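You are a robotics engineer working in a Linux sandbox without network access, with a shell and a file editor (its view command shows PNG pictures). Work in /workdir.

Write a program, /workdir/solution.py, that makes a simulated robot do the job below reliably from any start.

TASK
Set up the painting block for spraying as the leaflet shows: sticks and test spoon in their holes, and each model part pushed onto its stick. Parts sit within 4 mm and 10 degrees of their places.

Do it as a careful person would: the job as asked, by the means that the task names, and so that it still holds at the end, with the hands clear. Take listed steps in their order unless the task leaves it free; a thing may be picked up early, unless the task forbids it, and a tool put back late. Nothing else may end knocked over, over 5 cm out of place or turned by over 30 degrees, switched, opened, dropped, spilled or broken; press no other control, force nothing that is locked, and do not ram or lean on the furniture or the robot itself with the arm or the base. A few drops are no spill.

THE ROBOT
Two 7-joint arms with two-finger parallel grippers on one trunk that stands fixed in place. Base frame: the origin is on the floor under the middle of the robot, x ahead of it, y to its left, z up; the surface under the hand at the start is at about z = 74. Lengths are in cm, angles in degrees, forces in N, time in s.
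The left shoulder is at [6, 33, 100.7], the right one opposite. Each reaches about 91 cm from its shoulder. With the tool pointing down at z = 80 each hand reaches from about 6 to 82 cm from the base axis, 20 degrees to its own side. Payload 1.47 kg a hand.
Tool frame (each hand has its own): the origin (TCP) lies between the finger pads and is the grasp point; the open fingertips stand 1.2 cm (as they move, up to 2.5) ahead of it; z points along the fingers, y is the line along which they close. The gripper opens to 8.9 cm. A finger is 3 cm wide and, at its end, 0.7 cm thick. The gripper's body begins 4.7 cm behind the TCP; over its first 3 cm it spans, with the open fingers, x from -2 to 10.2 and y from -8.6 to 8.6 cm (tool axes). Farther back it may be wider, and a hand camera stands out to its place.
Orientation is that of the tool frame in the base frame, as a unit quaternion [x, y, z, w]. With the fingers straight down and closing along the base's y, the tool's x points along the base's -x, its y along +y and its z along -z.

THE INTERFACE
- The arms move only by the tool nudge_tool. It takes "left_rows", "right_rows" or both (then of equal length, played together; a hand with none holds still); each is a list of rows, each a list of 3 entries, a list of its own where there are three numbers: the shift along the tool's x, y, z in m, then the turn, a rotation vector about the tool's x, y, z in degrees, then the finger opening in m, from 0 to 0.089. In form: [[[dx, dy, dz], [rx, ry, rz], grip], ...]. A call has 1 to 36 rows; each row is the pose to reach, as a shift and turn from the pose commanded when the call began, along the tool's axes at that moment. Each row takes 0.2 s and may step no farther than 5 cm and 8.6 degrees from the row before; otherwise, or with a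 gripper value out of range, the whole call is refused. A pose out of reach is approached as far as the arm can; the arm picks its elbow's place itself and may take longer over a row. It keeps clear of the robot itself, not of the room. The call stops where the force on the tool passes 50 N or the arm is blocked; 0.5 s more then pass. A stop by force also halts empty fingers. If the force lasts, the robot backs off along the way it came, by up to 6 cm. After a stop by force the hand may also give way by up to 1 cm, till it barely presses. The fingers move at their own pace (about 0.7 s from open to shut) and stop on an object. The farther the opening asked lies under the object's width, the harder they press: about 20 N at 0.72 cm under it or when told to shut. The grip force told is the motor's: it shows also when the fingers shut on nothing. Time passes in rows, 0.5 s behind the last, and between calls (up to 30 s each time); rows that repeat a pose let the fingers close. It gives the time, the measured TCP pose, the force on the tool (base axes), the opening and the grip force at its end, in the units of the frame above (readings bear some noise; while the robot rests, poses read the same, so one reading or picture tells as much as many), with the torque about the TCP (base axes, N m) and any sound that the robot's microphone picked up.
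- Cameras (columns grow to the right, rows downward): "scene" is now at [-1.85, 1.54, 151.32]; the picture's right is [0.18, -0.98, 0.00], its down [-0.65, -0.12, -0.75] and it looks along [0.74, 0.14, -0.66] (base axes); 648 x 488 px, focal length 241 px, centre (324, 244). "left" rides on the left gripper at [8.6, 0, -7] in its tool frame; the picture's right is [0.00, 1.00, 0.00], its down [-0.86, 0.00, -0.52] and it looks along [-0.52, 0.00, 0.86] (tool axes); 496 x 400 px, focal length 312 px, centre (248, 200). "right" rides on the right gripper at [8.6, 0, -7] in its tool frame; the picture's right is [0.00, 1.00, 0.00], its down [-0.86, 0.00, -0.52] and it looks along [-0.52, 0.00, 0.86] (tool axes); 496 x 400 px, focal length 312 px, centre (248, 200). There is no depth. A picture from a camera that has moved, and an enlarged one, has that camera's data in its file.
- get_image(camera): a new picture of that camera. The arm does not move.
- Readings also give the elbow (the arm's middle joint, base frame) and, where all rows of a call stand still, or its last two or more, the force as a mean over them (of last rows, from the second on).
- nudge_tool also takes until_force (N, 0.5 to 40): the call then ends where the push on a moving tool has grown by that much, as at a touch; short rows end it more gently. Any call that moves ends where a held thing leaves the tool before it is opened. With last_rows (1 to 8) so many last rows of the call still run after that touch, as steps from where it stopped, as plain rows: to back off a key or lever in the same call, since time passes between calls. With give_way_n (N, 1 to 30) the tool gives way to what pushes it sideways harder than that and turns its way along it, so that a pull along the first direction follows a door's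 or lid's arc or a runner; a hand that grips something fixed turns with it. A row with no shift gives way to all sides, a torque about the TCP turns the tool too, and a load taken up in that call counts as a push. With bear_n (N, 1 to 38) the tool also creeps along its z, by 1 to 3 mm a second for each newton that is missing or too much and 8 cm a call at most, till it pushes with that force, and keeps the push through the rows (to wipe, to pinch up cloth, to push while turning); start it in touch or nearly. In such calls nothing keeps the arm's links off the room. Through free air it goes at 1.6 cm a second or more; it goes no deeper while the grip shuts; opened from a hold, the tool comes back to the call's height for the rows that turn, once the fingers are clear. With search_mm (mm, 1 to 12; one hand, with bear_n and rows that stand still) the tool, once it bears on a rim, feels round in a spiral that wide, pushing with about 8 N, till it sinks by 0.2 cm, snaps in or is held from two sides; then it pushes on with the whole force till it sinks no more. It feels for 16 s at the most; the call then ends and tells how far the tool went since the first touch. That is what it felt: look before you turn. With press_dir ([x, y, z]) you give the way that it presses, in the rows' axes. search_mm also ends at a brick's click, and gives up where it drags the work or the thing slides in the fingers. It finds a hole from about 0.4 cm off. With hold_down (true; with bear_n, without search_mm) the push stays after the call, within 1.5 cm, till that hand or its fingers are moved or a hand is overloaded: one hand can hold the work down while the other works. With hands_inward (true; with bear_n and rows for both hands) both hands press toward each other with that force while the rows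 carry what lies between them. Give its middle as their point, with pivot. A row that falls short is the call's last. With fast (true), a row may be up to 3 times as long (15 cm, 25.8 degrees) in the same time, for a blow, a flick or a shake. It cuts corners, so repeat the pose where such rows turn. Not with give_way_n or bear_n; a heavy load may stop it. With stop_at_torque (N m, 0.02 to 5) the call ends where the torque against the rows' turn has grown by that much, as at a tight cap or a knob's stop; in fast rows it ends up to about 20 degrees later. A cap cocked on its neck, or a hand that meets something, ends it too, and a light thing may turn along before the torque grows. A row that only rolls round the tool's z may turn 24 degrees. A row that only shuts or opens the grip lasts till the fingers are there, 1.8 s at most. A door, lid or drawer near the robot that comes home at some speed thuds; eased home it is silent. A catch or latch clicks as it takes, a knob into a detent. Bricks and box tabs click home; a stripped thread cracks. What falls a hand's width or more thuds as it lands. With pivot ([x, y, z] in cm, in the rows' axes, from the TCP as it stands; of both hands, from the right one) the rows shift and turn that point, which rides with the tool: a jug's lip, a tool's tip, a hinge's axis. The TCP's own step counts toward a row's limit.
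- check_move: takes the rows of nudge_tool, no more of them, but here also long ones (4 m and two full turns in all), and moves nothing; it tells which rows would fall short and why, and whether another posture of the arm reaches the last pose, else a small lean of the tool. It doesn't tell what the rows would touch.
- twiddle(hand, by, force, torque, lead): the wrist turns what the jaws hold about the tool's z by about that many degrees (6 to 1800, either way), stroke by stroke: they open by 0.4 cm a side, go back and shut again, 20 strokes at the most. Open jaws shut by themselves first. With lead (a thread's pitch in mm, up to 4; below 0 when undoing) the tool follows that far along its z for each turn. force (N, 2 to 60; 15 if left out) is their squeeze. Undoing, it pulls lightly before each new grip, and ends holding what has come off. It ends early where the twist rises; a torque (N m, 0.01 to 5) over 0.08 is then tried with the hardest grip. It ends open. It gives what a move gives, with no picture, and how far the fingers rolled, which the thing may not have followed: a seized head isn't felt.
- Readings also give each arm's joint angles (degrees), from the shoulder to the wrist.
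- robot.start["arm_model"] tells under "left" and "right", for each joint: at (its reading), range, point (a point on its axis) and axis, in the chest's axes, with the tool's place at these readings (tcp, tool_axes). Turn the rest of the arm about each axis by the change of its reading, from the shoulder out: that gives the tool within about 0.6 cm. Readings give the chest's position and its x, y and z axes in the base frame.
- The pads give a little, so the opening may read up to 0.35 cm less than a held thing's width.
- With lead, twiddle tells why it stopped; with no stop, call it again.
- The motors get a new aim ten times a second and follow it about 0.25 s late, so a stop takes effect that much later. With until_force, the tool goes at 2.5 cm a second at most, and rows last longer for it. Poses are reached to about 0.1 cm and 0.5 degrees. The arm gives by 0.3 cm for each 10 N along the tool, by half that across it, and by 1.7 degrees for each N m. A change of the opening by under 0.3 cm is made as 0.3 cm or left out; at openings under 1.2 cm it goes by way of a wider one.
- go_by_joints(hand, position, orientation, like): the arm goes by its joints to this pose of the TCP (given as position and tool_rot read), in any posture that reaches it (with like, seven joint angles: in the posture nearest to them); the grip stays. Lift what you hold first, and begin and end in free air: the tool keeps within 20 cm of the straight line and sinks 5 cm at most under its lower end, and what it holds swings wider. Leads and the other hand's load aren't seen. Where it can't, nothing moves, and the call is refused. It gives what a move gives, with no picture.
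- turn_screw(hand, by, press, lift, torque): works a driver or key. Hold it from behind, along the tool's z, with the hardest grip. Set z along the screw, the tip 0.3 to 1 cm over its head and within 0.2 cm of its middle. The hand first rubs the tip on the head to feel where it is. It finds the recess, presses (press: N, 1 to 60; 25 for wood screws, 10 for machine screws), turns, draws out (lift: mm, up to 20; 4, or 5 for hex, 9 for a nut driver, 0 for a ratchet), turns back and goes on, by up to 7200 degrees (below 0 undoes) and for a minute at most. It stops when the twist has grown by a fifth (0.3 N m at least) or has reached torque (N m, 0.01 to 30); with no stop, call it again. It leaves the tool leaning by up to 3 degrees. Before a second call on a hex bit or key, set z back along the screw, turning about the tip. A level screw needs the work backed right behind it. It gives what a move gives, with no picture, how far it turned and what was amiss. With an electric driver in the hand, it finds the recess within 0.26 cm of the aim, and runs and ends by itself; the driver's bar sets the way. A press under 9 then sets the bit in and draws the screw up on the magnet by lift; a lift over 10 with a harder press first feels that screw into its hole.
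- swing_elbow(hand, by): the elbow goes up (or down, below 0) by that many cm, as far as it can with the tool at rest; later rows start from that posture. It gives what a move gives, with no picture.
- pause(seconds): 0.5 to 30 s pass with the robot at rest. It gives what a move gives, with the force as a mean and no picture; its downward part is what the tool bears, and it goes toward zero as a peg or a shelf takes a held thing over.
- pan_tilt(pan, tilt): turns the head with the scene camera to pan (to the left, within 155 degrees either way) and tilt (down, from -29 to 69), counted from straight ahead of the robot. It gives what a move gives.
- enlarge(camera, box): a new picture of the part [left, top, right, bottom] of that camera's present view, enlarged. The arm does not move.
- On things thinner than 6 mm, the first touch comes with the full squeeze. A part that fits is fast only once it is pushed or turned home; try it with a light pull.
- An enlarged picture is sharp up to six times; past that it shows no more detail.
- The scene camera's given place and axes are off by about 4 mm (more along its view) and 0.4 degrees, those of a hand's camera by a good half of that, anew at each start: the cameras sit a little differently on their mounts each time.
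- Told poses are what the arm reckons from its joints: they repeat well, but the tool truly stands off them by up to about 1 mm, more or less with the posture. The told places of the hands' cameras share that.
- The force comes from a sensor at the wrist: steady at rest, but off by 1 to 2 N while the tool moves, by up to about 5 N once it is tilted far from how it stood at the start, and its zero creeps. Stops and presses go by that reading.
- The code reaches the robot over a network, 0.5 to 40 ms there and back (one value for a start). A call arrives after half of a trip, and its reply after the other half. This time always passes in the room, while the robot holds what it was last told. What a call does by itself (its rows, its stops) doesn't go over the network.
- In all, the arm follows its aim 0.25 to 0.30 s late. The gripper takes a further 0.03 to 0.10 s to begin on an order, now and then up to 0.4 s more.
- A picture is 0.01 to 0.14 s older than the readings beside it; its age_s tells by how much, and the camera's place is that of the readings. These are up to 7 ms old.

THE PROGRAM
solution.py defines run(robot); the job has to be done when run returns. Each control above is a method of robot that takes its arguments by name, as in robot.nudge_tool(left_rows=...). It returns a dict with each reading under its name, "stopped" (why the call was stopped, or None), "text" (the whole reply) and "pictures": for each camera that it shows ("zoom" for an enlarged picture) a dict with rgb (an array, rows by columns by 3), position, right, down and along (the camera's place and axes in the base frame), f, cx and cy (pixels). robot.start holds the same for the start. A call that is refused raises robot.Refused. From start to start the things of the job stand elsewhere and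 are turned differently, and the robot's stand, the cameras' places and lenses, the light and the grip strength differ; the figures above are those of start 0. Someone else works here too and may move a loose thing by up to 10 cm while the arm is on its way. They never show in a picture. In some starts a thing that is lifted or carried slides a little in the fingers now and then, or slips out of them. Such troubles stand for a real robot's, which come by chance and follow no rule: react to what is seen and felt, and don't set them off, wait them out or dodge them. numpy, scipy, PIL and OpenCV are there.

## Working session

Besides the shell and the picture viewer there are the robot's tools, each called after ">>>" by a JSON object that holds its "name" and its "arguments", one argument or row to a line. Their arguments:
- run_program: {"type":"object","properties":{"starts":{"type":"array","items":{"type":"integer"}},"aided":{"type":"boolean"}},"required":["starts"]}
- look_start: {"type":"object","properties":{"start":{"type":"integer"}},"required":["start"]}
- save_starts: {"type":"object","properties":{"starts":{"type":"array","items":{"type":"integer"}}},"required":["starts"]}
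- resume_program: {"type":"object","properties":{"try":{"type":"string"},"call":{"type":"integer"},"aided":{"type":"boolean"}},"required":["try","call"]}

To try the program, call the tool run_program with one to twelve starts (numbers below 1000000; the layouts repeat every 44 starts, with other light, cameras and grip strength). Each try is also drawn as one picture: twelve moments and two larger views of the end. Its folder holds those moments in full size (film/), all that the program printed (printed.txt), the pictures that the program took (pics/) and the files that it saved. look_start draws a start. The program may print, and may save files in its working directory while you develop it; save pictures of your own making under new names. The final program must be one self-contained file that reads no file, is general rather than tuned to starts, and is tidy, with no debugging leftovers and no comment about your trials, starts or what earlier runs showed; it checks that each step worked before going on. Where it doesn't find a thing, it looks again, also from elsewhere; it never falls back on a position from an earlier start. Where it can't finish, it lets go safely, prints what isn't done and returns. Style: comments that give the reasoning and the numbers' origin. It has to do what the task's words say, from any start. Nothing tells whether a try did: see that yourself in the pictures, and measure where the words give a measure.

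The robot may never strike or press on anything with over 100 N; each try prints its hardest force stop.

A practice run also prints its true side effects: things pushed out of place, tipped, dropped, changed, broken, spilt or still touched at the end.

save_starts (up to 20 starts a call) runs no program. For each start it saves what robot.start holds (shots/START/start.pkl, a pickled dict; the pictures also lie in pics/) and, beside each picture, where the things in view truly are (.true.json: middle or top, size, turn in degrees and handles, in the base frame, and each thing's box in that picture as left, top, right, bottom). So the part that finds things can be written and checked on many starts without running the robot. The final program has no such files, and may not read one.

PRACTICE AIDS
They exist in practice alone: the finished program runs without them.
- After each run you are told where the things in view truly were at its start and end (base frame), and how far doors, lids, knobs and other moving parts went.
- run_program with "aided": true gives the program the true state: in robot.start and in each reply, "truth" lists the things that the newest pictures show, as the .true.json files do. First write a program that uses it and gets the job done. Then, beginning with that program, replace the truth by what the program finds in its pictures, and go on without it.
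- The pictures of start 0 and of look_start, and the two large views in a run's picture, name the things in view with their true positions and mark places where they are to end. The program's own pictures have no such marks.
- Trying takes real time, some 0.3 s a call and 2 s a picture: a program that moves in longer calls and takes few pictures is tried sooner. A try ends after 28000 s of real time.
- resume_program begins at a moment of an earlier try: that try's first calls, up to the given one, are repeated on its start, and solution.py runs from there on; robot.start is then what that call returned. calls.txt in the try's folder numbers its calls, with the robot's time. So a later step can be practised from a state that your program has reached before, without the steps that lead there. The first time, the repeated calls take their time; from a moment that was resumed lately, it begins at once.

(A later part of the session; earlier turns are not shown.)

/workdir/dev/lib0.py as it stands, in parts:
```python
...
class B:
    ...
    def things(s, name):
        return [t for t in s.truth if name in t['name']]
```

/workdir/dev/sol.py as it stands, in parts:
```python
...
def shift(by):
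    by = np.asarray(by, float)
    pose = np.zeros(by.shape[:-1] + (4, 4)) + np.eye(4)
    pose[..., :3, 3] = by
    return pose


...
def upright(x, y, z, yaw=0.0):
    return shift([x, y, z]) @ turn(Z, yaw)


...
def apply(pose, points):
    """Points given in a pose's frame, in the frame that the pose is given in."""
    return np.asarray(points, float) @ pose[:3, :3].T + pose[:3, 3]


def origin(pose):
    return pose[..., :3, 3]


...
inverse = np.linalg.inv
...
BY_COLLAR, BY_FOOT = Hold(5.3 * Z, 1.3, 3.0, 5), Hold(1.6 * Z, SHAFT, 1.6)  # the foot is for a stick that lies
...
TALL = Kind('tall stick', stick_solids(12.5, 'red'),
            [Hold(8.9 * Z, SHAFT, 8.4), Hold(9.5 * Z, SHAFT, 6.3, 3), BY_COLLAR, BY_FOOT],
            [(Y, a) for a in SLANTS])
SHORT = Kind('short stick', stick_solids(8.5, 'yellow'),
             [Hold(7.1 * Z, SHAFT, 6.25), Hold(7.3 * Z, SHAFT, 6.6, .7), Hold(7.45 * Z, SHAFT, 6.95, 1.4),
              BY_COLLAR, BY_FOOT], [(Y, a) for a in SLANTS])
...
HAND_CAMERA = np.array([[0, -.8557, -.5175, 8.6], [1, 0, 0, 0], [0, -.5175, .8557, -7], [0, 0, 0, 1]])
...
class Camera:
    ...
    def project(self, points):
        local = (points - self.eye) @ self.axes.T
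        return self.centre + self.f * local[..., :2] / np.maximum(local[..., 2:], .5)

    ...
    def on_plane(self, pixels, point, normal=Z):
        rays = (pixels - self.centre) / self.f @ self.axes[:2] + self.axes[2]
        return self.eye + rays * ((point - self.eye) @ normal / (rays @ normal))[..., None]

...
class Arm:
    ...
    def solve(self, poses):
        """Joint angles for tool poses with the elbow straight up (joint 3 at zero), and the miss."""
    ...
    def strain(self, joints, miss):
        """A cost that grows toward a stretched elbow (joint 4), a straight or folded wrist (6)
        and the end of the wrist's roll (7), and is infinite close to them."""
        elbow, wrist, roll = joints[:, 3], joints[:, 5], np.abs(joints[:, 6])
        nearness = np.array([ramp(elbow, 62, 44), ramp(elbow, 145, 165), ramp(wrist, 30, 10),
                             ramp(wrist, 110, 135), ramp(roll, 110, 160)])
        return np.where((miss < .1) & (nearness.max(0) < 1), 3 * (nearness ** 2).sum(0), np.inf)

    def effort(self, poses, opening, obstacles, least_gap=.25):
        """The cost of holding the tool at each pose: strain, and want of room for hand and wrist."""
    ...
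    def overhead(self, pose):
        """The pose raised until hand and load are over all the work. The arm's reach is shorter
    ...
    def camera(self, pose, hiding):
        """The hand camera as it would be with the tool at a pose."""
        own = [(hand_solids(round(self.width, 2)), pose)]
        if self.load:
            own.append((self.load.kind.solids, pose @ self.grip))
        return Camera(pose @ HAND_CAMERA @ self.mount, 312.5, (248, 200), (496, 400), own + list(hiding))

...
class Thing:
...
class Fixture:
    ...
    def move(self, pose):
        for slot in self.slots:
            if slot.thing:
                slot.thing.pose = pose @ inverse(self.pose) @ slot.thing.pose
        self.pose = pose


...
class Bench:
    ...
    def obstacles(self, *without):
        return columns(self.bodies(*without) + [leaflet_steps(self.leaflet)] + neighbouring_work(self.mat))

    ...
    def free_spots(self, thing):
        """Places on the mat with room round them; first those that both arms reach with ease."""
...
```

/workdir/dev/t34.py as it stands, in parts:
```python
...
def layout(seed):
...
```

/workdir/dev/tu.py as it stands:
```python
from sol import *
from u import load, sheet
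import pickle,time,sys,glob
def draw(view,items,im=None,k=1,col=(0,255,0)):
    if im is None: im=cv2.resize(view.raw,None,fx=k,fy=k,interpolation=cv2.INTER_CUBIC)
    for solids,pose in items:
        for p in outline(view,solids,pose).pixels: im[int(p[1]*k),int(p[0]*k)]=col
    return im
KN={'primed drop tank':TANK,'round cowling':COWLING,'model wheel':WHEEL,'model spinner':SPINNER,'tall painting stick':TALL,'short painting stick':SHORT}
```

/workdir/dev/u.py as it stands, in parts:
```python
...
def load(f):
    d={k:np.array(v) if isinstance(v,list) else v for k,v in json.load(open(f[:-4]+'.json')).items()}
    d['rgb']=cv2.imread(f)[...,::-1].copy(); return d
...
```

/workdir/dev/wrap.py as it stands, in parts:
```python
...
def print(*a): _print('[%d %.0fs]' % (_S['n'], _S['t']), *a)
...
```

```bash
cd /workdir; cat dev/build.sh; cat dev/wrap.py; grep -n "HAND_CAMERA" dev/src/*.py | head -3; grep -n "def on_plane" -A6 dev/src/20_vision.py
```

```text
#!/bin/bash
# build.sh [extra files...]
cd /workdir; cat dev/src/*.py > dev/sol.py; cat dev/sol.py "$@" > solution.py; python3 -m py_compile solution.py


# ======================= development wrapper
import pickle as _pk, time as _tm, traceback as _tb
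np.set_printoptions(precision=2, suppress=True, linewidth=220)
_S = dict(n=0, pic=0, truth=[], t=0, log=[], view=None, all={})
_NAMES = {'tall stick': 'tall', 'short stick': 'short', 'test spoon': 'spoon', 'drop tank': 'tank', 'cowling': 'cowling', 'wheel': 'wheel', 'spinner': 'spinner'}
_print = print; _T0 = _tm.time(); _CAP = 3900
def print(*a): _print('[%d %.0fs]' % (_S['n'], _S['t']), *a)
class _Spy:
    def __init__(s, r): s.r = r; s.start = r.start; s.Refused = r.Refused
    def __getattr__(s, name):
        def call(**kw):
            _S['n'] += 1
            if _tm.time() - _T0 > _CAP: raise RuntimeError('time cap')
            try: r = getattr(s.r, name)(**kw)
            except s.r.Refused as e:
                print('REFUSED', name, e); raise
            if name in ('get_image', 'enlarge'): _S['pic'] += 1; _S['truth'] = r.get('truth') or []
            else:
                ex = [l for l in r['text'].split('\n') if l and not l.startswith(('left_', 'right_', 'time_s', 'chest', 'head pan', 'left joints', 'right joints'))]
                h = 'left' if 'left_rows' in kw or kw.get('hand') == 'left' else 'right'
                _S['log'].append(dict(tag='move', n=_S['n'], name=name, h=h, kw=kw, r={k: v for k, v in r.items() if k.startswith(h) or k in ('stopped', 'time_s')}, ex=ex))
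                ex = [l for l in ex if 'changed by as much' not in l]
                if ex: print('   >>', name, ' | '.join(ex)[:300], 'F', r.get(h + '_force'), 'w', r.get(h + '_gripper_width'))
            _S['t'] = r.get('time_s', _S['t'])
            return r
        return call
_take = take_picture
def take_picture(*a, **k):
    v = _take(*a, **k); v.index = _S['pic'] - 1; _S['view'] = v
    _S['log'].append(dict(tag='pic', n=_S['n'], view=_dump(v), truth=_S['truth'])); return v
_mv = View.moved
def _moved(self, change):
    v = _mv(self, change); v.index = self.index; return v
View.moved = _moved
def _dump(v): return dict(index=v.index, pose=v.pose, f=v.f, centre=v.centre, hiding=[([s.points for s in S], p) for S, p in v.hiding])
def _true(kind, pose):
    c = apply(pose, {'cowling': 1.15, 'wheel': .75, 'drop tank': 1.1}.get(kind.name, kind.height / 2) * Z); ts = [t for t in _S['truth'] if _NAMES[kind.name] in t['name']]
    if not ts: return ''
    t = min(ts, key=lambda t: length(c - t['centre']))
    return 'err %s tilt %.1f/%s%s' % (c - t['centre'], lean_of(pose), t['tilt'], '' if not kind.keyed else ' yaw %.1f' % wrap(yaw_of(pose) - t['yaw']))
_fit = fit
def fit(views, solids, pose, spread, frame=None, prior=None, reach=.3):
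    out = _fit(views, solids, pose, spread, frame, prior, reach)
    who = _tb.extract_stack(limit=2)[0].name
    if who not in ('find_loose', 'best_fit', 'find_fallen', '<listcomp>') and hasattr(views[0], 'index'):
        _S['sc'] = score(views[0], solids, out)
        _S['log'].append(dict(tag='fit', who=who, n=_S['n'], views=[_dump(v) for v in views], solids=[(s.points, s.tone) for s in solids], pose=pose, spread=spread, frame=frame, prior=prior, reach=reach, out=out, truth=_S['truth']))
    return out
_bf = best_fit
def best_fit(views, solids, prior, spread, frame, starts):
    out = _bf(views, solids, prior, spread, frame, starts)
    _S['sc'] = score(views[0], solids, out)
    _S['log'].append(dict(tag='fit', who=_tb.extract_stack(limit=2)[0].name, n=_S['n'], views=[_dump(v) for v in views], solids=[(s.points, s.tone) for s in solids], pose=prior, spread=spread, frame=frame, prior=prior, starts=starts, out=out, truth=_S['truth']))
    return out
_ff = find_fallen
def find_fallen(views, kind, point):
    out = _ff(views, kind, point)
    print('EXAMINE', kind.name, point, '->', apply(out, kind.solids[0].middle), 'up', out[2, :3], ['%.2f' % score(v, kind.solids, out) for v in views], _true(kind, out))
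    _S['log'].append(dict(tag='fit', who='fallen', kind=kind.name, point=point, n=_S['n'], views=[_dump(v) for v in views], solids=[(s.points, s.tone) for s in kind.solids], pose=out, out=out, truth=_S['truth']))
    return out
def _after(cls, name, say):
    f = getattr(cls, name)
    def g(self, *a, **k):
        old = {arm: arm.grip for arm in getattr(self, 'arms', [])}
        r = f(self, *a, **k); _S['old'] = old; say(self, r, *a); return r
    setattr(cls, name, g)
def _before(cls, name, say):
    f = getattr(cls, name)
    def g(self, *a, **k):
        say(self, *a); return f(self, *a, **k)
    setattr(cls, name, g)
def _blk(j):
    ts = [t for t in _S['truth'] if t['name'] == 'painting block']
    return 'block %s %.2f' % (origin(j.block.pose), yaw_of(j.block.pose)) + (' true %s %s' % (ts[0]['centre'][:2], ts[0]['yaw']) if ts else '')
_after(Bench, 'calibrate', lambda j, r, arm: print('mount', arm.side, origin(arm.mount), rotvec(arm.mount), _blk(j)))
def _state(j):
    _S['log'].append(dict(tag='state', n=_S['n'], mat=j.mat, leaflet=j.leaflet, head=j.head_mount, fixtures=[f.pose for f in j.fixtures], mounts=[a.mount for a in j.arms], parked=[a.parked for a in j.arms],
        things=[(t.kind.name, t.pose, j.slots.index(j.slot_of(t)) if j.slot_of(t) else None) for t in j.things]))
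def _sv(j, r, *a):
    _S['job'] = j; _state(j)
    print('survey', [(t.kind.name[:5], *np.round(origin(t.pose)[:2], 1).tolist(), round(lean_of(t.pose))) for t in j.loose()])
    print('TRUE', [(t['name'].split()[-1][:5], *t['centre'], t['tilt']) for t in _S['truth'] if t['centre'][2] < 78 or t['tilt'] > 8])
_after(Bench, 'survey', _sv)
_after(Bench, 'prepare', _sv)
def _ms(j, r, views, th, *a):
    s = j.slot_of(th)
    print('  locate' if len(views) == 1 else '  inspect', th.kind.name, r, '%.2f' % _S['sc'], _true(th.kind, th.pose),
          *(('off', th.middle() - Thing(th.kind, s.ideal()).middle(), '%.1f' % wrap(yaw_of(th.pose) - yaw_of(s.ideal())) if th.kind.keyed else '', 'miss %.2f' % s.miss()) if s and s.fixture is j.block else ()))
_after(Bench, 'measure', _ms)
def _sg(j, r, arm, *a):
    k = arm.load.kind; d = arm.grip @ inverse(_S['old'][arm]); print('  grip %.2f' % _S['sc'], 'w', arm.width, 'd', apply(arm.grip, arm.hold.point) - apply(_S['old'][arm], arm.hold.point), rotvec(d), _true(k, arm.pose @ arm.grip))
_after(Bench, 'check_grip', _sg)
_after(Bench, 'check_fixture', lambda j, r, arm, f: print('  fixture %.2f' % _S['sc'], _blk(j) if f is j.block else ('stand %s %.2f' % (origin(f.pose), yaw_of(f.pose)))))
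_after(Bench, 'check_hole', lambda j, r, arm, slot: print('  hole %.2f' % _S['sc'], origin(slot.fixture.pose)))
def _pick(j, plan):
    _state(j)
    goal = plan.place @ inverse(plan.pick) @ plan.thing.pose; slot = j.slot_at(plan.thing.kind, goal)
    print('PICK', plan.thing.kind.name, origin(plan.thing.pose), 'lean %.0f' % lean_of(plan.thing.pose), plan.arm.side, 'cost %.1f tilt %.0f w %.1f' % (plan.cost, np.degrees(np.arcsin(-plan.pick[2, 0])), plan.hold.width), '->', (slot.fixture.name, str(slot)) if slot else ('TABLE', origin(goal), round(lean_of(goal))), 'cpu %.0f' % _tm.process_time())
_before(Job, 'grasp', _pick)
_before(Job, 'drag', lambda j, p: (_state(j), print('DRAG', p.thing.kind.name, p.thing.bulk(), 'by', origin(p.place) - origin(p.pick), p.arm.side, 'tip', apply(p.pick, TIP * Z) - p.thing.bulk(), 'x', p.pick[:3, 0])))
_before(Bench, 'seek', lambda j: [print('SEEK', k.name) for k in KINDS if j.missing(k)])
_line = Arm.line
def _ln(self, target, pace=ROW_SHIFT, until_force=None):
    r = _line(self, target, pace, until_force)
    if until_force and (r or self.load): print('  touch', r, 'left', origin(self.pose) - origin(target), 'load z %.2f' % (self.pose @ self.grip)[2, 3] if self.load else '')
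    return r
Arm.line = _ln
_run = run
def run(robot):
    t = _tm.time(); c = _tm.process_time()
    try: _run(_Spy(robot))
    except Exception: _print(_tb.format_exc())
    _pk.dump(_S['log'], open('log.pkl', 'wb'))
    _print(' ' * 5000 + '\n' + 'real %.0f cpu %.0f calls %d pics %d' % (_tm.time() - t, _tm.process_time() - c, _S['n'], _S['pic']))
dev/src/10_shapes.py:241:HAND_CAMERA = np.array([[0, -.8557, -.5175, 8.6], [1, 0, 0, 0], [0, -.5175, .8557, -7], [0, 0, 0, 1]])
dev/src/50_arm.py:236:        return Camera(pose @ HAND_CAMERA @ self.mount, 312.5, (248, 200), (496, 400), own + list(hiding))
dev/src/50_arm.py:249:        poses = cameras @ inverse(HAND_CAMERA)
44:    def on_plane(self, pixels, point, normal=Z):
45-        rays = (pixels - self.centre) / self.f @ self.axes[:2] + self.axes[2]
46-        return self.eye + rays * ((point - self.eye) @ normal / (rays @ normal))[..., None]
47-
48-    def shows(self, pixels):
49-        return np.all((pixels >= 3) & (pixels <= self.size - 3), axis=-1)
50-
```

```bash
cd /workdir; cp solution.py dev/final_v1.py; sed -n 225,279p dev/src/10_shapes.py; cat > solution.py <<'E'
import numpy as np
from scipy.spatial.transform import Rotation
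def run(robot):
    s=robot.start
    print(s['text'])
    R=Rotation.from_quat(s['left_tool_rot']).as_matrix()
    w=s['left_gripper_width']
    rows=[[(R.T@np.array([0,0,-3.2*i/9])/100).tolist(),[0,0,0],w/100] for i in range(1,10)]
    r=robot.nudge_tool(left_rows=rows,until_force=6)
    print(r['text'])
    robot.get_image(camera='left')
    p=robot.get_image(camera='scene')['pictures']['scene']
    d=np.array([49,10,82])-p['position']; z=d@p['along']; u=p['cx']+p['f']*(d@p['right'])/z; v=p['cy']+p['f']*(d@p['down'])/z
    robot.enlarge(camera='scene',box=[int(u-60),int(v-45),int(u+60),int(v+45)])
E
```

```text
# The stand holds the sticks and the spoon in 3 x 3 holes.
STAND_TOP, STAND_HOLE_DEPTH, PITCH = 2.6, 2.0, 4.2
STAND_HOLES = ([(TALL, (PITCH * i, PITCH * j)) for i, j in ((1, 0), (1, 1), (0, 1), (-1, 1))]
               + [(SHORT, (PITCH * i, PITCH * j)) for i, j in ((1, -1), (0, -1), (-1, -1), (-1, 0))]
               + [(SPOON, (0, 0))])
STAND = [box((-6, 6), (-6, 6), (0, STAND_TOP - .02)),
         box((-6, 6), (-6, 6), (STAND_TOP - .02, STAND_TOP))]
STAND += [mark for _, at in STAND_HOLES for mark in hole_marks(at, STAND_TOP)]

# The leaflet is an A3 card that leans back by 30 degrees; origin at the middle of its foot.
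LEAFLET = [Solid(apply(turn(Y, 30), box((0, .1), (-21, 21), (0, 29.7)).points), 'white')]


# The hand, in the tool frame. Its camera's place is that of the robot's description.
WIDE = 8.88
HAND_CAMERA = np.array([[0, -.8557, -.5175, 8.6], [1, 0, 0, 0], [0, -.5175, .8557, -7], [0, 0, 0, 1]])
DOWN = np.diag([-1.0, 1, -1, 1])
PAD_HALF, PAD_CORNER, PAD_THICK, TIP, PALM = 1.6, .4, .7, 2.5, -4.7


def fingertip(opening):
    """How far the fingertips stand ahead of the TCP: they swing back as they open."""
    return np.interp(opening, (2.5, 5, WIDE), (TIP, 2.4, 1.2))


def finger_boxes(opening):
    """(xs, ys, zs) of the pad, its backing, the knuckle and the links of both fingers."""
    tip, half = fingertip(opening), opening / 2
    pieces = [(PAD_HALF, (half, half + PAD_THICK), (tip - 3.75, tip)),
              (.85, (half + PAD_THICK, half + 1.2), (tip - 3.75, tip - 1)),
              (1.4, (half + .3, half + 1.7), (tip - 5.4, tip - 3.6)),
              (.8, (half + .3, half + 3.4), (tip - 6.0, tip - 4.8)),
              (.8, (half + .3, min(half + 5, 8.6)), (-8, tip - 6.0))]
    return [((-x, x), sorted(side * y for y in ys), zs) for x, ys, zs in pieces for side in (1, -1)]


BODY_BOXES = [((-2, 2.7), (-5.1, 5.1), (-8, PALM)), ((-3.5, 3.7), (-5.1, 5.1), (-15, -8)),
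              ((-5.5, -3), (-1.7, 1.7), (-11.6, -8)), ((3.5, 8), (-1.2, 1.2), (-12, -8.5)),
              ((7.3, 10.8), (-1.3, 1.3), (-9.6, -6.3))]


def open_fingertips():
    """The exact ends of the wide open fingers: a plate with round corners under a smaller rubber
    pad. Masks cover where they join the rest of the hand."""
    layers = ((0, .12, .27), (.2, 0, .37), (.69, 0, .37))  # depth, inset, corner radius
    solids = []
    for side in (1, -1):
        points = [(end * (1.58 - inset - r + r * np.cos(a)), side * (WIDE / 2 + depth), z)
                  for depth, inset, r in layers for end in (1, -1) for a in np.radians([0, 30, 60, 90])
                  for z in (-2.4, 1.2 - inset - r + r * np.sin(a))]
        solids += [Solid(points, 'dark'),
                   box((-1.7, 1.7), (4.4 * side, 5.3 * side), (-2.6, -1.6), 'mask'),
                   box((-1.7, 1.7), (4.6 * side, 5.3 * side), (-2.6, -.3), 'mask')]
    return solids
```

>>> {"name": "resume_program", "arguments": {
  "try": "027_start29",
  "call": 186
}}

```text
start 29: the program ran to its end; ended at 349 s after 4 calls; force stops 0; side effects: sp tall3 is still touched; picture: runs/028_start29/film.png
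truly, at the start (base frame, cm): painting block middle [54.6, 12.8, 75.8], turned 90.0 degrees; short painting stick middle [52.3, 37.9, 78.8], turned -90.0 degrees; model wheel middle [53.8, -20.8, 74.7], turned -168.0 degrees; short painting stick middle [52.2, 33.7, 78.9], turned -90.0 degrees; model spinner middle [64.8, 17.6, 75.4], turned -165.0 degrees; short painting stick middle [52.2, 29.4, 78.9], turned -90.0 degrees; model wheel middle [60.9, -4.5, 74.7], turned -75.0 degrees; short painting stick middle [56.6, 37.9, 78.9], turned -90.0 degrees; model spinner middle [57.2, -14.7, 75.4], turned -117.0 degrees; tall painting stick middle [56.4, 29.2, 80.8], turned -90.0 degrees; primed drop tank middle [49.0, -8.7, 75.1], turned -65.0 degrees; tall painting stick middle [60.8, 37.8, 80.8], turned -90.0 degrees; round cowling middle [44.8, 10.3, 75.1], turned 141.0 degrees; tall painting stick middle [60.8, 33.5, 80.8], turned -90.0 degrees; primed drop tank middle [68.4, 4.1, 75.1], turned -117.0 degrees; tall painting stick middle [60.7, 29.2, 80.8], turned -90.0 degrees
truly, at the end (base frame, cm): painting block middle [54.6, 12.8, 75.8], turned 90.0 degrees; short painting stick middle [52.3, 37.9, 78.8], turned -91.0 degrees; model wheel middle [53.8, -20.8, 74.7], turned -168.0 degrees; short painting stick middle [52.2, 33.6, 78.8], turned -91.0 degrees; short painting stick middle [52.2, 29.4, 78.8], turned -91.0 degrees; model wheel middle [60.9, -4.5, 74.7], turned -75.0 degrees; model spinner middle [57.2, -14.7, 75.4], turned -117.0 degrees; tall painting stick middle [51.6, 14.4, 81.0], turned 91.0 degrees; primed drop tank middle [49.0, -8.7, 75.1], turned -65.0 degrees; round cowling middle [44.8, 10.3, 75.1], turned 141.0 degrees; tall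 painting stick middle [51.7, 2.8, 81.0], turned 88.0 degrees; primed drop tank middle [51.7, 2.8, 86.9], turned -180.0 degrees; tall painting stick middle [51.7, 8.7, 81.0], turned -161.0 degrees; round cowling middle [68.0, -13.1, 75.1], turned 60.0 degrees; stick holder middle [56.6, 33.7, 75.3], turned -91.0 degrees; acrylic bottle middle [45.2, -37.5, 77.9], turned -90.0 degrees
time_s: 347.8
left_position: [44.7, 10.38, 80.01]
left_tool_rot: [0.996, -0.079, 0.043, 0.004]
left_force: [0.3, -0.3, -0.2]
left_wrist_torque: [0.04, 0.06, 0.0]
left_gripper_width: 5.24
left_gripper_force: 0.0
left_joint angles: [29.1, 10.0, 1.6, 137.3, -4.5, 28.1, 25.5]
left_elbow: [14.92, 27.9, 128.6]
right_position: [34.98, -50.0, 110.01]
right_tool_rot: [0.966, -0.258, 0.001, -0.001]
right_force: [0.2, -0.1, 0.0]
right_wrist_torque: [0.02, 0.03, -0.01]
right_gripper_width: 8.87
right_gripper_force: 0.1
right_joint angles: [-29.7, -27.2, -0.6, 120.9, -0.1, 86.2, -0.3]
right_elbow: [-1.61, -28.71, 129.18]
left joints allow a turn about the tool's z of: [210.0, -200.0]
chest position: [0.0, 0.01, 100.7]
chest axes: [[1.0, 0.0, 0.0], [0.0, 1.0, 0.0], [0.0, 0.0, 1.0]]
head pan, tilt: [10.1, 50.0]
time_s: 349.4
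left_position: [44.87, 10.37, 79.04]
left_tool_rot: [0.996, -0.079, 0.049, 0.004]
left_force: [0.5, -0.4, 0.9]
left_wrist_torque: [0.04, -0.01, 0.0]
left_gripper_width: 5.24
left_gripper_force: 0.1
left_joint angles: [29.3, 11.4, 1.3, 137.7, -5.5, 25.7, 26.3]
left_elbow: [15.48, 27.49, 128.39]
right_position: [34.98, -50.0, 110.01]
right_tool_rot: [0.966, -0.258, 0.001, -0.001]
right_force: [0.3, 0.0, -0.2]
right_wrist_torque: [0.0, 0.05, -0.01]
right_gripper_width: 8.87
right_gripper_force: 0.1
right_joint angles: [-29.7, -27.2, -0.6, 120.9, -0.1, 86.2, -0.3]
right_elbow: [-1.61, -28.71, 129.18]
left joints allow a turn about the tool's z of: [240.0, -200.0]
chest position: [0.0, 0.01, 100.7]
chest axes: [[1.0, 0.0, 0.0], [0.0, 1.0, 0.0], [0.0, 0.0, 1.0]]
head pan, tilt: [10.1, 50.0]
stopped in row 6 (left hand): the force on the tool changed by as much as was asked; the commanded pose now lies on the row's line, as far along as the tool got
```

```bash
cd /workdir; cp dev/final_v1.py solution.py; cd dev; python3 - <<'E'
import numpy as np
from scipy.spatial.transform import Rotation
import sol
R=Rotation.from_quat([0.996,-0.079,0.049,0.004]).as_matrix(); p=np.array([44.87,10.37,79.04])
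print(sol.TALL.height)
for top in ([51.7,8.7,81+sol.TALL.height/2],[51.8,8.8,81+sol.TALL.height/2]):
    print(R.T@(np.array(top)-p))
E
ls ../runs/028_start29/pics; ls *.png | head -50
```

```text
12.5
[ 7.78001029  0.57419485 -7.4822216 ]
[ 7.86259603  0.45968004 -7.47410048]
219_left.json
219_left.png
220_scene.json
220_scene.png
221_zoom.json
221_zoom.png
endmont.png
m.png
```

View /workdir/runs/028_start29/pics/221_zoom.png

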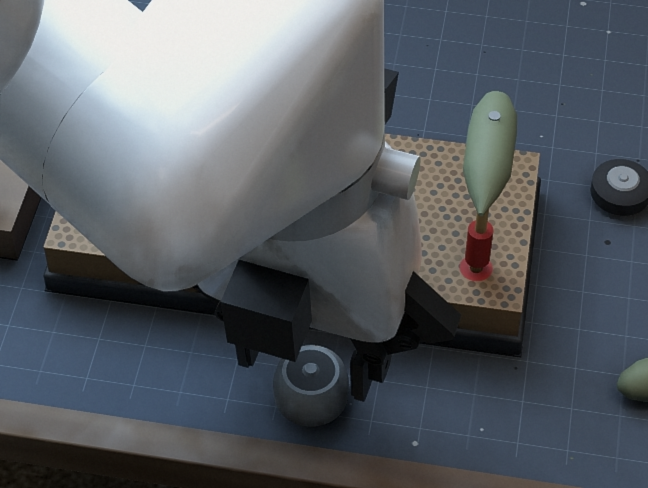

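```bash
cd /workdir; cat dev/src/60_plan.py; sed -n 140,215p dev/src/70_bench.py
```

```text
# ------------------------------------------------------------------ planning

PICK_SLACKS = ((1.4, 0), (.7, 4))  # how much wider than a thing the fingers open, and the cost of that
RELEASE_SLACK = 1.0
STRAIGHT_LIFT = 3.8  # a stick is out of the deepest hole, with 1 cm to spare
TILTS = (-56, -48, -40, -32, -26, -20, -15, -10, -5, 0, 5, 10, 16, 24, 32, 40)  # below 0 raises the camera
STEEPEST = 58  # the most that the tool may lean; beyond that the wrist nears the table

Plan = namedtuple('Plan', 'cost arm thing hold opening pick place')  # pick and place are tool poses
NO_PLAN = Plan(np.inf, *[None] * 6)


def pad_depth(slope, height, across, width):
    """How far from the pads' end a point `across` from their middle lies, if their lowest corner
    is `height` under it; `slope` tells how steeply each of the tool's axes points down."""
    drop = (PAD_CORNER * np.hypot(slope[0], slope[2]) + abs(slope[0]) * (PAD_HALF - PAD_CORNER)
            - slope[0] * across + abs(slope[1]) * (width / 2 + 2 * PAD_THICK))
    return PAD_CORNER + (height - drop) / slope[2]


def unrolled(thing):
    """The turn about its length that levels a fallen tank or spoon. Both are round where they are
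    taken, so it doesn't matter to the fingers how they have rolled."""
    x, y, z = thing.pose[2, :3]
    if stands(thing.pose) or not thing.kind.keyed:
        return np.eye(4)
    return turn(X, -np.degrees(np.arctan2(y, z))) if thing.kind is TANK else turn(Z, -np.degrees(np.arctan2(x, y)))


def fits_in_hand(points, width):
    """Whether a thing's points, in the tool frame, stay off the palm and let the pads close to a width."""
    x, y, z = points.T
    between_pads = (np.abs(x) < PAD_HALF) & (z < fingertip(width))
    return z.min() > PALM + .4 and np.all(np.abs(y[between_pads]) < width / 2 + .1)


def grips(thing, hold):
    """The ways to take a thing by a hold: their cost, and its pose in the tool frame."""
    kind, standing = thing.kind, stands(thing.pose)
    if kind is SPOON and not standing and hold.width > SHAFT:
        return  # the bowl's rim lies too flat on the table
    spins = (0,) if kind.on_end(thing.pose) else (0, 180)
    rolls = (0, -6, 6, -11, 11) if kind is TANK and not hold.spin else (0,)
    floor = hold.floor if standing else kind.lowest(thing.pose) + .05
    height = apply(np.eye(4) if standing else thing.pose, hold.point)[2] - floor
    dislike = hold.cost if standing or hold.width > SHAFT else 12  # a shaft on the table leaves the pads little
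    level = unrolled(thing)
    for spin, tilt, roll in itertools.product(spins, TILTS if standing else range(0, 360, 6), rolls):
        attitude = level @ turn(Z, spin + hold.spin) @ turn(X, roll) @ turn(Y, -tilt) @ DOWN
        slope = -(attitude if standing else thing.pose @ attitude)[2, :3]
        lean = np.degrees(np.arccos(np.clip(slope[2], -1, 1)))
        if lean > STEEPEST or abs(slope[1]) > .25:
            continue
        natural = (PAD_HALF - PAD_CORNER) * np.clip(slope[0] / .57, -1, 1)  # toward the lower corner
        # Near an edge of the pads a thing leaves more room on that side, but a part may twist out.
        for across in (natural, -1, 1) if standing else (natural, 0, -1.2, 1.2):
            cost = dislike + (lean / 24) ** 2 + (roll / 6) ** 2 + abs(across - natural)
            cost += 6 * (kind in PARTS and across not in (natural, 0))
            deepest = min(1.5, pad_depth(slope, height, across, hold.width))
            for depth in {deepest} if standing else {deepest, min(deepest, .7), min(deepest, .33)}:
                held = inverse(shift(hold.point) @ attitude @ shift([-across, 0, depth - fingertip(hold.width)]))
                if depth > .15 and fits_in_hand(apply(held, kind.points), hold.width):
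                    yield cost + 3 * (min(deepest, .9) - min(depth, .9)), held


def alike(thing):
    """The poses that are as good as the thing's own: a round thing on its end may be turned at will."""
    return thing.pose @ turn(Z, np.arange(0, 360, 10 if thing.kind.on_end(thing.pose) else 360))


def all_alike(things):
    return np.reshape([alike(thing) for thing in things], (-1, 4, 4))


def points_down(tools):
    """Which tool poses lean no more than STEEPEST and have the two pads about level with each other."""
    return (tools[..., 2, 2] < -np.cos(np.radians(STEEPEST))) & (np.abs(tools[..., 2, 1]) < .3)


def tool_costs(arm, poses, held, opening, obstacles):
    """The cost of having a thing at each pose (columns) in each grip (rows), and of lifting it from there."""
    tools = poses @ inverse(held)[:, None]
    cost = np.full(tools.shape[:2], np.inf)
    able = points_down(tools)
    if able.any():
        cost[able] = arm.effort(tools[able], opening, obstacles)
    able = np.isfinite(cost)
    if able.any():
        cost[able] += arm.strain(*arm.solve(shift(STRAIGHT_LIFT * Z) @ tools[able]))
    return cost


def plan_moves(arms, things, goals, obstacles, limit=np.inf, extra=0):
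    """For each of some things in one stance, the cheapest way for one hand to take it to one of the
    goal poses, each of which adds its `extra` cost. Ways that cost over `limit`, or clearly more
    than the best of all, are not looked for."""
    sources, plans = all_alike(things), [NO_PLAN] * len(things)
    if not len(sources) or not len(goals):
        return plans
    batches, size = [], max(800 // (len(goals) + len(sources) + 6), 1)
    for hold in things[0].kind.holds:
        options = [(cost, held) for cost, held in grips(things[0], hold) if points_down(goals @ inverse(held)).any()]
        options.sort(key=lambda option: option[0])
        for arm, first in itertools.product(arms, range(0, len(options), size)):
            cost, held = map(np.array, zip(*options[first:first + size]))
            batches.append((cost + arm.parked / 2, held, arm, hold))
    for cost, held, arm, hold in sorted(batches, key=lambda batch: batch[0][0]):
        if cost[0] + np.min(extra) >= limit - .3:
            break
        picking = np.zeros((len(cost), len(sources), len(PICK_SLACKS)))
        placing = np.zeros((len(cost), len(goals))) + extra
        for poses in sorted((goals, sources), key=len):  # the side with fewer poses rules out most grips sooner
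            able = cost + picking.min((1, 2)) + placing.min(1) < limit
            if poses is goals:
                placing[able] += tool_costs(arm, goals, held[able], hold.opening(RELEASE_SLACK), obstacles)
            else:
                picking[able] = np.dstack([tool_costs(arm, sources, held[able], hold.opening(slack), obstacles) + risk
                                           for slack, risk in PICK_SLACKS])
        totals = picking + (cost + placing.min(1))[:, None, None]
        for i, (thing, own) in enumerate(zip(things, np.split(totals, len(things), 1))):
            if own.min() < min(limit, plans[i].cost):
                grip, source, slack = np.unravel_index(own.argmin(), own.shape)
                pick, place = np.array([alike(thing)[source], goals[placing[grip].argmin()]]) @ inverse(held[grip])
                plans[i] = Plan(own.min(), arm, thing, hold, hold.opening(PICK_SLACKS[slack][0]), pick, place)
        limit = min(limit, totals.min() + 2 * (len(things) > 1))
    return plans


def plan_drags(arms, thing, options, obstacles):
    """The cheapest way for shut fingertips to press on the top of a thing's bulk and draw it along
    a level way. The options are pairs of a way and its own cost."""
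    points, best = apply(thing.pose, thing.kind.solids[0].points), NO_PLAN
    top = points[points[:, 2] > points[:, 2].max() - .05]
    tops = shift(np.vstack([top[::len(top) // 8 + 1], top.mean(0)]) + PAD_CORNER * Z)
    corner = PAD_HALF - PAD_CORNER
    touches = [turn(Y, -tilt) @ DOWN @ shift([-across, 0, PAD_CORNER - TIP]) for tilt in (-40, -20, 0, 20, 40)
               for across in ([np.sign(tilt) * corner] if tilt else np.linspace(-corner, corner, 7))]
    tools = (tops[:, None, None] @ turn(Z, np.arange(0, 360, 15))[:, None] @ touches).reshape(-1, 4, 4)
    tips = spread_over(tools, TIP * Z[None])[:, 0] - top.mean(0)
    for arm in arms:
        pressing = arm.effort(tools, 0, obstacles) / 4 + 20 * (1 + tools[:, 2, 2]) + length(tips)
        for way, extra in options:
            # A round thing rolls only while it stays under the fingertips, so they begin far back.
            cost = pressing + extra + 3 * np.maximum(tips @ way / length(way), -corner)
            for part in (1, .67, .33):
                able = cost < best.cost
                if able.any():
                    cost[able] += arm.effort(shift(part * way) @ tools[able], 0, obstacles) / 12
            if cost.min() < best.cost:
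                best = Plan(cost.min(), arm, thing, None, 0, tools[cost.argmin()], shift(way) @ tools[cost.argmin()])
    return best
        if self.slot_of(thing):
            self.slot_of(thing).thing = None

    def forget(self, thing):
        self.take_out(thing)
        self.things.remove(thing)

    def bodies(self, *without):
        without += tuple(arm.load for arm in self.arms)
        return ([(fixture.solids[:2], fixture.pose) for fixture in self.fixtures if fixture not in without]
                + [(thing.kind.solids, thing.pose) for thing in self.things if thing not in without])

    def screens(self, *without):
        return self.bodies(*without) + [(LEAFLET, self.leaflet)] + neighbouring_work(self.mat)[:1]

    def obstacles(self, *without):
        return columns(self.bodies(*without) + [leaflet_steps(self.leaflet)] + neighbouring_work(self.mat))

    def obstacles_to_come(self):
        return columns([(slot.kind.solids, slot.ideal()) for slot in self.block.slots if not slot.thing])

    def heights(self, points):
        return sum(fixture.heights(points) for fixture in self.fixtures)

    def surface(self):
        """A grid over all that a thing may lie on, from the bench's edge to the neighbouring work."""
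        points = grid(self.mat[0] + np.array([-21, 34]), self.mat[1] + np.array([-37, 40]))
        return points + self.heights(points)[..., None] * Z

    def free_spots(self, thing):
        """Places on the mat with room round them; first those that both arms reach with ease."""
        cells = np.mgrid[-13:11, -26:25].reshape(2, -1).T
        points = self.mat + np.pad(cells, ((0, 0), (0, 1)))
        gap, room = surroundings(points, self.obstacles(thing) + self.obstacles_to_come(), TABLE)
        worth = np.where(gap > thing.kind.size / 2 + 1, room - length(points - HANDY) / 10, -np.inf)
        spots = []
        while np.isfinite(worth.max()) and len(spots) < 4:
            spots.append(points[worth.argmax()])
            worth[length(points - spots[-1]) < 7] = -np.inf
        return spots

    def ways_out(self, thing):
        """Level shifts (directions by lengths) and the room that a thing would gain by sliding so;
        minus infinity where it would meet another or fall off what it lies on."""
        ways = turn(Z, np.arange(0, 360, 15))[:, None, :3, 0] * np.arange(13)[:, None]
        points = np.linspace(apply(thing.pose, thing.kind.points[::4]), thing.middle(), 5).reshape(-1, 3)
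        gap, room = surroundings(points + ways[:, :, None], self.obstacles(thing), thing.kind.lowest(thing.pose))
        gap, room, ends = gap.min(2), (room + np.minimum(gap, 3)).mean(2), thing.bulk() + 1.3 * ways
        room -= np.maximum(length(ends - HANDY) - 30, 0) / 4  # far out, the arm leaves the hand few ways to turn
        free = (gap > min(gap[0, 0], .3) - .1) & (ends[..., 0] > self.mat[0] - 17)
        free &= self.heights(ends) == self.heights(thing.bulk())
        if thing.kind in (TALL, SHORT):  # the fingertips can roll a stick, but slide along it
            free &= np.abs(ways @ thing.pose[:3, 2]) <= length(ways) / 2
        elif thing.kind is TANK and stands(thing.pose):  # drawn crosswise, it only rocks
            free &= np.abs(ways @ thing.pose[:3, 1]) <= length(ways) / 7
        return ways, np.where(np.cumprod(free, 1), room - room[0, 0] - length(ways) / 8, -np.inf)

    def take_turn(self, arm):
        """One arm works at a time."""
        for other in self.arms:
            if other is not arm:
                other.park(self.obstacles())

    # Looking round

    def head_view(self, whole=None, point=None, span=None):
        return take_picture(self.robot, 'scene', self.head_mount, whole, point, span)

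    def mat_view(self):
        self.take_turn(None)
        return self.head_view(self.head_view(), self.mat + 2 * X + 2 * Z, 62)

    def observer(self, point):
        """The arm that can look at a point from more sides."""
        return max(self.arms, key=lambda arm: len(arm.viewpoints(point, VIEWING, self.obstacles())[0]))
```

```bash
cd /workdir; grep -c "left the fingers" runs/*/printed.txt | grep -v ":0" | tr '\n' ' '; echo; grep -n "beneath\|obstacles(.*stick" dev/src/*.py; cat dev/t34.py; cat dev/ed.py; sed -n 150,224p dev/src/10_shapes.py
```

```text
runs/012_start12/printed.txt:2 runs/012_start4/printed.txt:2 runs/017_start1/printed.txt:1 runs/018_start1/printed.txt:1 runs/019_start0/printed.txt:5 runs/019_start13/printed.txt:6 runs/019_start3/printed.txt:5 runs/019_start5/printed.txt:4 runs/021_start5/printed.txt:1 runs/022_start15/printed.txt:1 runs/022_start18/printed.txt:3 runs/022_start9/printed.txt:2 runs/024_start1/printed.txt:1 runs/027_start29/printed.txt:2 
dev/src/80_job.py:112:            if np.isinf(arm.effort(tool(slide)[None], arm.hold.opening(RELEASE_SLACK), self.obstacles(stick), 0)):
dev/src/80_job.py:175:    def cheapest(self, things, goals, limit=np.inf, extra=0, beneath=None):
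dev/src/80_job.py:179:            plan, = plan_moves(self.arms, [thing], goals, self.obstacles(thing, beneath), min(limit, best.cost), extra)
dev/src/80_job.py:194:    def plan_relay(self, things, goals, limit=np.inf, extra=0, beneath=None, stance=np.eye(4)):
dev/src/80_job.py:197:        seconds = plan_moves(self.arms, waits, goals, self.obstacles(things[0], beneath), limit - DETOUR, extra)
dev/src/80_job.py:271:            if plan_moves(self.arms, [guest], alike(guest), self.obstacles(guest, stick, part))[0].arm:
dev/src/80_job.py:307:                plan = self.cheapest([slot.thing], alike(slot.thing), beneath=slot.stick())
from t7 import *
far=lambda p: length(np.array([[6,33],[6,-33]])-p[:2]).min()
def layout(seed):
    g=np.random.default_rng(seed); U=g.uniform
    r=R(); r.start=pickle.load(open('../shots/0/start.pkl','rb')); j=Chk(r); j.out=[]; j.order=[]; j.notes=[]
    j.mat=m=np.array([U(59,71.5),U(0,22),TABLE]); j.leaflet=upright(m[0]+U(18.5,22),m[1]+U(-1,1),TABLE,U(-4,4))
    def pts(b): return np.vstack([apply(p,s.points) for S,p in b for s in S])
    def gap(a,b): return min(beside(pts(a),c).min() for c in columns(b))
    while True:
        j.block.move(upright(m[0]+U(-6,10),m[1]+U(-6,7),TABLE,U(-180,180)))
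        j.stand.move(upright(m[0]+U(-12,8),m[1]+U(18,25),TABLE,U(-102,-78)))
        B,S=[(BLOCK[:1],j.block.pose)],[(STAND[:1],j.stand.pose)]
        if min(gap(B,S),gap(S,B))>1.5 and far(origin(j.block.pose))<73 and gap(B,[leaflet_steps(j.leaflet)])>2: break
    for kind in PARTS*2:
        while True:
            t=Thing(kind,upright(m[0]+U(-17,22),m[1]+U(-32,19 if g.random()<.4 else 0),TABLE,U(0,360)))
            if min(beside(apply(t.pose,kind.points),c).min() for c in j.obstacles())>2.3 and far(origin(t.pose))<85.5: j.things.append(t); break
    return j
class Chk(Dry):
    def inspect(s): s.out.append("|")
    def carry(s,p):
        if p.hold:
            a=p.arm
            for nm,P,load,op in (('a',p.pick,0,p.opening),('b',p.pick,1,0),('c',p.place,1,0),('d',p.place,0,p.hold.opening(1))):
                a.load=p.thing if load else None; a.hold=p.hold; a.grip=inverse(p.pick)@p.thing.pose; a.opening=op; a.width=max(op,p.hold.width)
                o=a.overhead(P); st=a.strain(*a.solve(o[None]))[0]; lean=length(rotvec(inverse(P)@o))
                if not np.isfinite(st) or lean>16: s.out.append('[%s lean %.0f%s]'%(nm,lean,'' if np.isfinite(st) else ' UNREACH'))
            a.load=None
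        Dry.carry(s,p)
        sl=s.slot_of(p.thing)
        if sl in s.block.slots: s.order.append(s.block.slots.index(sl))
if __name__=='__main__':
  for s in map(int,sys.argv[1:]):
    j=layout(s); t0=time.time()
    try: j.work()
    except StopIteration: pass
    miss=[str(x) for x in j.block.slots if not x.thing]
    import re
    odd=[o for o in j.out if '^' in o or not re.match(r'^\w\w\d:[0-8][lr]',o)]
    print(s,'blk',origin(j.block.pose)[:2].round(0),round(yaw_of(j.block.pose)),*odd,'t%.0f'%(time.time()-t0),'MISSING %s'%miss if miss else '',flush=True)
def sub(f, *pairs):
    s = open('/workdir/dev/' + f).read()
    for a, b in zip(pairs[::2], pairs[1::2]):
        assert s.count(a) == 1, (s.count(a), a)
        s = s.replace(a, b)
    open('/workdir/dev/' + f, 'w').write(s)
def between(f, a, b, new):
    s = open('/workdir/dev/' + f).read()
    assert s.count(a) == 1, a
    i = s.index(a); j = s.index(b, i + 1) if b else len(s)
    open('/workdir/dev/' + f, 'w').write(s[:i] + new + s[j:])

class Kind:
    """A kind of thing. Its frame has the origin at the middle of its lower end and z up; a tank's
    tail and the width of the spoon's bowl lie along x. Its first solid is its bulk.

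    `falls` are the turns (axis, degrees) in which it may come to rest; `socket` is how deep
    a stick goes into it, None for what goes into a hole itself."""

    def __init__(self, name, solids, holds, falls, socket=None, keyed=False):
        self.name, self.holds, self.socket, self.keyed = name, holds, socket, keyed
        self.solids = solids + (hole_marks((0, 0), solids[0].points[:, 2].min() - .02) if socket else [])
        self.shrouds = [Solid(solid.points + .5 * np.sign(solid.points - solid.middle)) for solid in solids[:2]]
        self.points = np.vstack([solid.points for solid in solids])
        self.height = self.points[:, 2].max()
        self.size = 2 * length(self.points - self.height / 2 * Z).max()
        self.stances = [self.settled(turn(*fall) @ shift(-solids[0].middle * Z), 0) for fall in falls]
        self.flat_stances = [stance for stance, (_, angle) in zip(self.stances, falls) if angle % 90 == 0]

    def lowest(self, pose):
        """The height of the lowest point. A tank has a flat to stand on, which its solid leaves out."""
        return pose[2, 3] if stands(pose) else apply(pose, self.points)[:, 2].min()

    def on_end(self, pose):
        """Whether it is round and has its axis upright, so that its turn doesn't matter."""
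        return not self.keyed and abs(pose[2, 2]) > .94

    def settled(self, pose, level):
        return shift((level - self.lowest(pose)) * Z) @ pose


SHAFT = .6
BY_COLLAR, BY_FOOT = Hold(5.3 * Z, 1.3, 3.0, 5), Hold(1.6 * Z, SHAFT, 1.6)  # the foot is for a stick that lies
ENDS_AND_SIDE = ((Y, 0), (Y, 90), (Y, 180))
SLANTS = (0, *range(20, 161, 10))  # a long thing may drop into a hole, lean on something or lie flat

TALL = Kind('tall stick', stick_solids(12.5, 'red'),
            [Hold(8.9 * Z, SHAFT, 8.4), Hold(9.5 * Z, SHAFT, 6.3, 3), BY_COLLAR, BY_FOOT],
            [(Y, a) for a in SLANTS])
SHORT = Kind('short stick', stick_solids(8.5, 'yellow'),
             [Hold(7.1 * Z, SHAFT, 6.25), Hold(7.3 * Z, SHAFT, 6.6, .7), Hold(7.45 * Z, SHAFT, 6.95, 1.4),
              BY_COLLAR, BY_FOOT], [(Y, a) for a in SLANTS])
SPOON = Kind('test spoon', spoon_solids(),
             [Hold(9.6 * Z, .63, 8.3), Hold(10 * Z, .63, 9.1, 1.6), Hold(10.4 * Z, .63, 9.95, 3.3),
              Hold(9.6 * Z, 2.35, 8.3, 4, 90), Hold(9.6 * Z, 2.35, 7, 6, 90), BY_FOOT._replace(spin=90)]
             + [Hold(5.8 * Z, SHAFT, 3.3, 9, spin, 1.8 * np.sin(np.radians(spin))) for spin in range(0, 180, 30)],
             [(side * X, a) for a in SLANTS for side in (1, -1)][1:], keyed=True)
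TANK = Kind('drop tank', [
    lathe([(-3.85, .21), (-3.45, .7), (-2.5, 1.08), (-1.43, 1.17), (1.06, 1.17), (2.53, .73), (3.88, .12)],
          'olive', shift(1.06 * Z) @ turn(Y, 90)),
    rod(.28, 2.1, 2.35, None, (-1.27, 0))],
    [Hold(1.06 * Z + x * X, 2.32, .2, 3 * abs(x)) for x in (0, -1.1, 1.1)] + [Hold(1.06 * Z, 7.73, .15, 7, 90)],
    [(X, roll) for roll in range(0, 360, 30)], 1.57, keyed=True)
COWLING = Kind('cowling', [
    lathe([(0, 1.9), (1.52, 1.9), (2.3, 1.48)], 'grey'),
    rod(1.25, 2.3, 2.31, 'dark'),
    lathe([(2.3, .44), (2.5, .3)], 'white')], [Hold(.9 * Z, 3.8, .2)], ENDS_AND_SIDE, 1.53)
WHEEL = Kind('wheel', [
    lathe([(0, 1.3), (.28, 1.7), (1.17, 1.7), (1.47, 1.3)], 'dark'),
    lathe([(1.47, .9), (1.57, .8)], 'white')], [Hold(.72 * Z, 3.4, .2)], ENDS_AND_SIDE, 1.18)
SPINNER = Kind('spinner', [
    lathe([(0, 1.3), (1.12, 1.3), (2.0, 1.0), (2.66, .5), (2.8, .08)], 'white')],
    [Hold(.7 * Z, 2.6, .2)], ((Y, 0), (Y, 90), (Y, 108)), 1.53)
PARTS = (TANK, COWLING, WHEEL, SPINNER)
KINDS = (TALL, SHORT, SPOON) + PARTS

# The block's frame: origin on the table under its middle, x toward the white hole.
BLOCK_TOP, BLOCK_HOLE_DEPTH = 3.6, 2.8
RED_HOLES = [(u, 3.0) for u in (-10.0, -4.2, 1.6, 7.4)]
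YELLOW_HOLES = [(u, -3.0) for u, _ in RED_HOLES]
WHITE_HOLE = (11.2, 0.0)
RINGS = ([(at, 'red') for at in RED_HOLES] + [(at, 'yellow') for at in YELLOW_HOLES]
         + [(WHITE_HOLE, 'white')])
BLOCK = [box((-12.9, 12.9), (-5.7, 5.7), (0, 1.6), 'dark'),
         box((-12.6, 12.6), (-5.4, 5.4), (1.6, BLOCK_TOP), 'wood')]
BLOCK += [mark for at, tone in RINGS for mark in hole_marks(at, BLOCK_TOP, tone)]
```

```bash
cd /workdir/dev; export OMP_NUM_THREADS=1; cat t7.py | head -40; cat > t40.py <<'E'
from t34 import *
import json
j=layout(0); j.mat=np.array([59.5,11.,74]); j.leaflet=upright(80,11,74,0)
j.block.move(upright(54.6,12.8,74,90)); j.stand.move(upright(56.6,33.7,74,-90.5)); j.things=j.things[:9]
arm=j.arms[1]
for n in (432,444,457):
    c=json.load(open(f'../runs/027_start29/pics/{n}_zoom.json'))
    P=shift(c['position']); P[:3,:3]=Rotation.from_matrix(np.array([c['right'],c['down'],c['along']]).T).as_matrix()
    arm.pose=shift(2.5*Z)@P@inverse(HAND_CAMERA); arm.width=1.2; arm.opening=0
    arm.load=Thing(SHORT,None); arm.hold=BY_COLLAR
    tip=apply(arm.pose,[0,0,1.9]); arm.grip=inverse(arm.pose)@shift(tip-5.3*Z)
    pose=arm.overhead(arm.pose); cam=arm.camera(pose,[])
    behind=cam.on_plane(cam.project(origin(pose@arm.grip)),j.mat)
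    poses=np.array([arm.overhead(shift(s-behind)@pose) for s in j.free_spots(arm.load)])
    print(n,origin(arm.pose),arm.pose[:3,2],'behind',behind,'effort',arm.effort(poses,1.2,j.obstacles()),'IK miss',arm.solve(poses)[1], 'own', arm.strain(*arm.solve(pose[None])))
E
python3 t40.py
```

```text
from tu import *
import json
class R: Refused=KeyError
def truth(s):
    out={}
    for f in glob.glob(f'../shots/{s}/pics/*.true.json'):
        j=json.load(open(f))
        for t in (j if isinstance(j,list) else j.get('things',[])): out[(t['name'],tuple(t['centre']))]=t
    o=[]
    for t in out.values():
        if all(length(np.array(t['centre'])-u['centre'])>1 for u in o): o.append(t)
    return o
class Dry(Job):
    def prepare(s): pass
    def survey(s): pass
    def seek(s): pass
    def inspect(s,*a): raise StopIteration
    def take_turn(s,arm):
        for a in s.arms: a.parked=a is not arm
    def drag(s,p): s.carry(p)
    def carry(s,p):
        if not p.hold:
            w=origin(p.place)-origin(p.pick); s.out.append('DRAG%s:%.0f%s%.0f'%(np.round(w[:2],1),p.cost,p.arm.side[0],np.degrees(np.arcsin(-p.pick[2,0])))); p.thing.pose=shift(w)@p.thing.pose; return
        k=p.thing.kind; s.take_turn(p.arm); pose=p.place@inverse(p.pick)@p.thing.pose; s.take_out(p.thing); slot=s.slot_at(k,pose)
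        s.out.append('%s%s%s:%.0f%s%.0f%s'%('' if slot in s.block.slots else 'RELAY-',k.name[:2],str(slot)[-1] if slot else '@%.0f'%lean_of(pose),p.cost,p.arm.side[0],np.degrees(np.arcsin(-p.pick[2,0])),'h%d'%[h is p.hold for h in k.holds].index(True) if p.hold is not k.holds[0] else ''))
        if slot and pose[2,3]-slot.ideal()[2,3]>.2: s.out[-1]+='^%.1f'%(pose[2,3]-slot.ideal()[2,3])
        if lean_of(pose)<30: pose=upright(*origin(pose)[:2],slot.ideal()[2,3] if slot else TABLE,yaw_of(pose))
        p.thing.pose=pose
        if not stands(pose) and not k.keyed and not k.on_end(pose): p.thing.pose=pose @ turn(Z, np.degrees(np.arctan2(-pose[2, 1], -pose[2, 0])))
        if slot: slot.thing=p.thing
def make(s):
    r=R(); r.start=pickle.load(open(f'../shots/{s}/start.pkl','rb')); j=Dry(r); j.out=[]
    tr=truth(s); full=View.of(r.start['pictures']['scene']); j.mat=find_mat(full)
    tb=[x for x in tr if x['name']=='painting block']; st=[x for x in tr if 'stick' in x['name']]
    if j.mat is None or not tb: return None
    j.leaflet=find_leaflet(full,j.mat); j.block.move(upright(*tb[0]['centre'][:2],TABLE,tb[0]['yaw']))
    j.stand.move(upright(*np.mean([x['centre'][:2] for x in st],0),TABLE,st[0]['yaw']))
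    j.things+=[Thing(KN[t['name']],upright(*t['centre'][:2],TABLE,t['yaw'])) for t in tr if t['name'] in KN and 'stick' not in t['name']]
    return j
if __name__=='__main__':
432 [61.11 35.26 85.66] [-0.13  0.8  -0.59] behind [51.15 91.13 74.  ] effort [inf inf inf inf] IK miss [34.99 36.75 37.17 40.49] own [0.]
444 [58.   35.62 85.76] [-0.41 -0.7  -0.58] behind [ 29.   -14.08  74.  ] effort [0.79  inf  inf 0.65] IK miss [ 0.   13.27 17.77  0.  ] own [0.14]
457 [57.97 35.58 85.77] [-0.4  -0.71 -0.58] behind [ 28.93 -14.19  74.  ] effort [0.68  inf  inf 0.54] IK miss [ 0.   13.13 17.65  0.  ] own [0.1]
```

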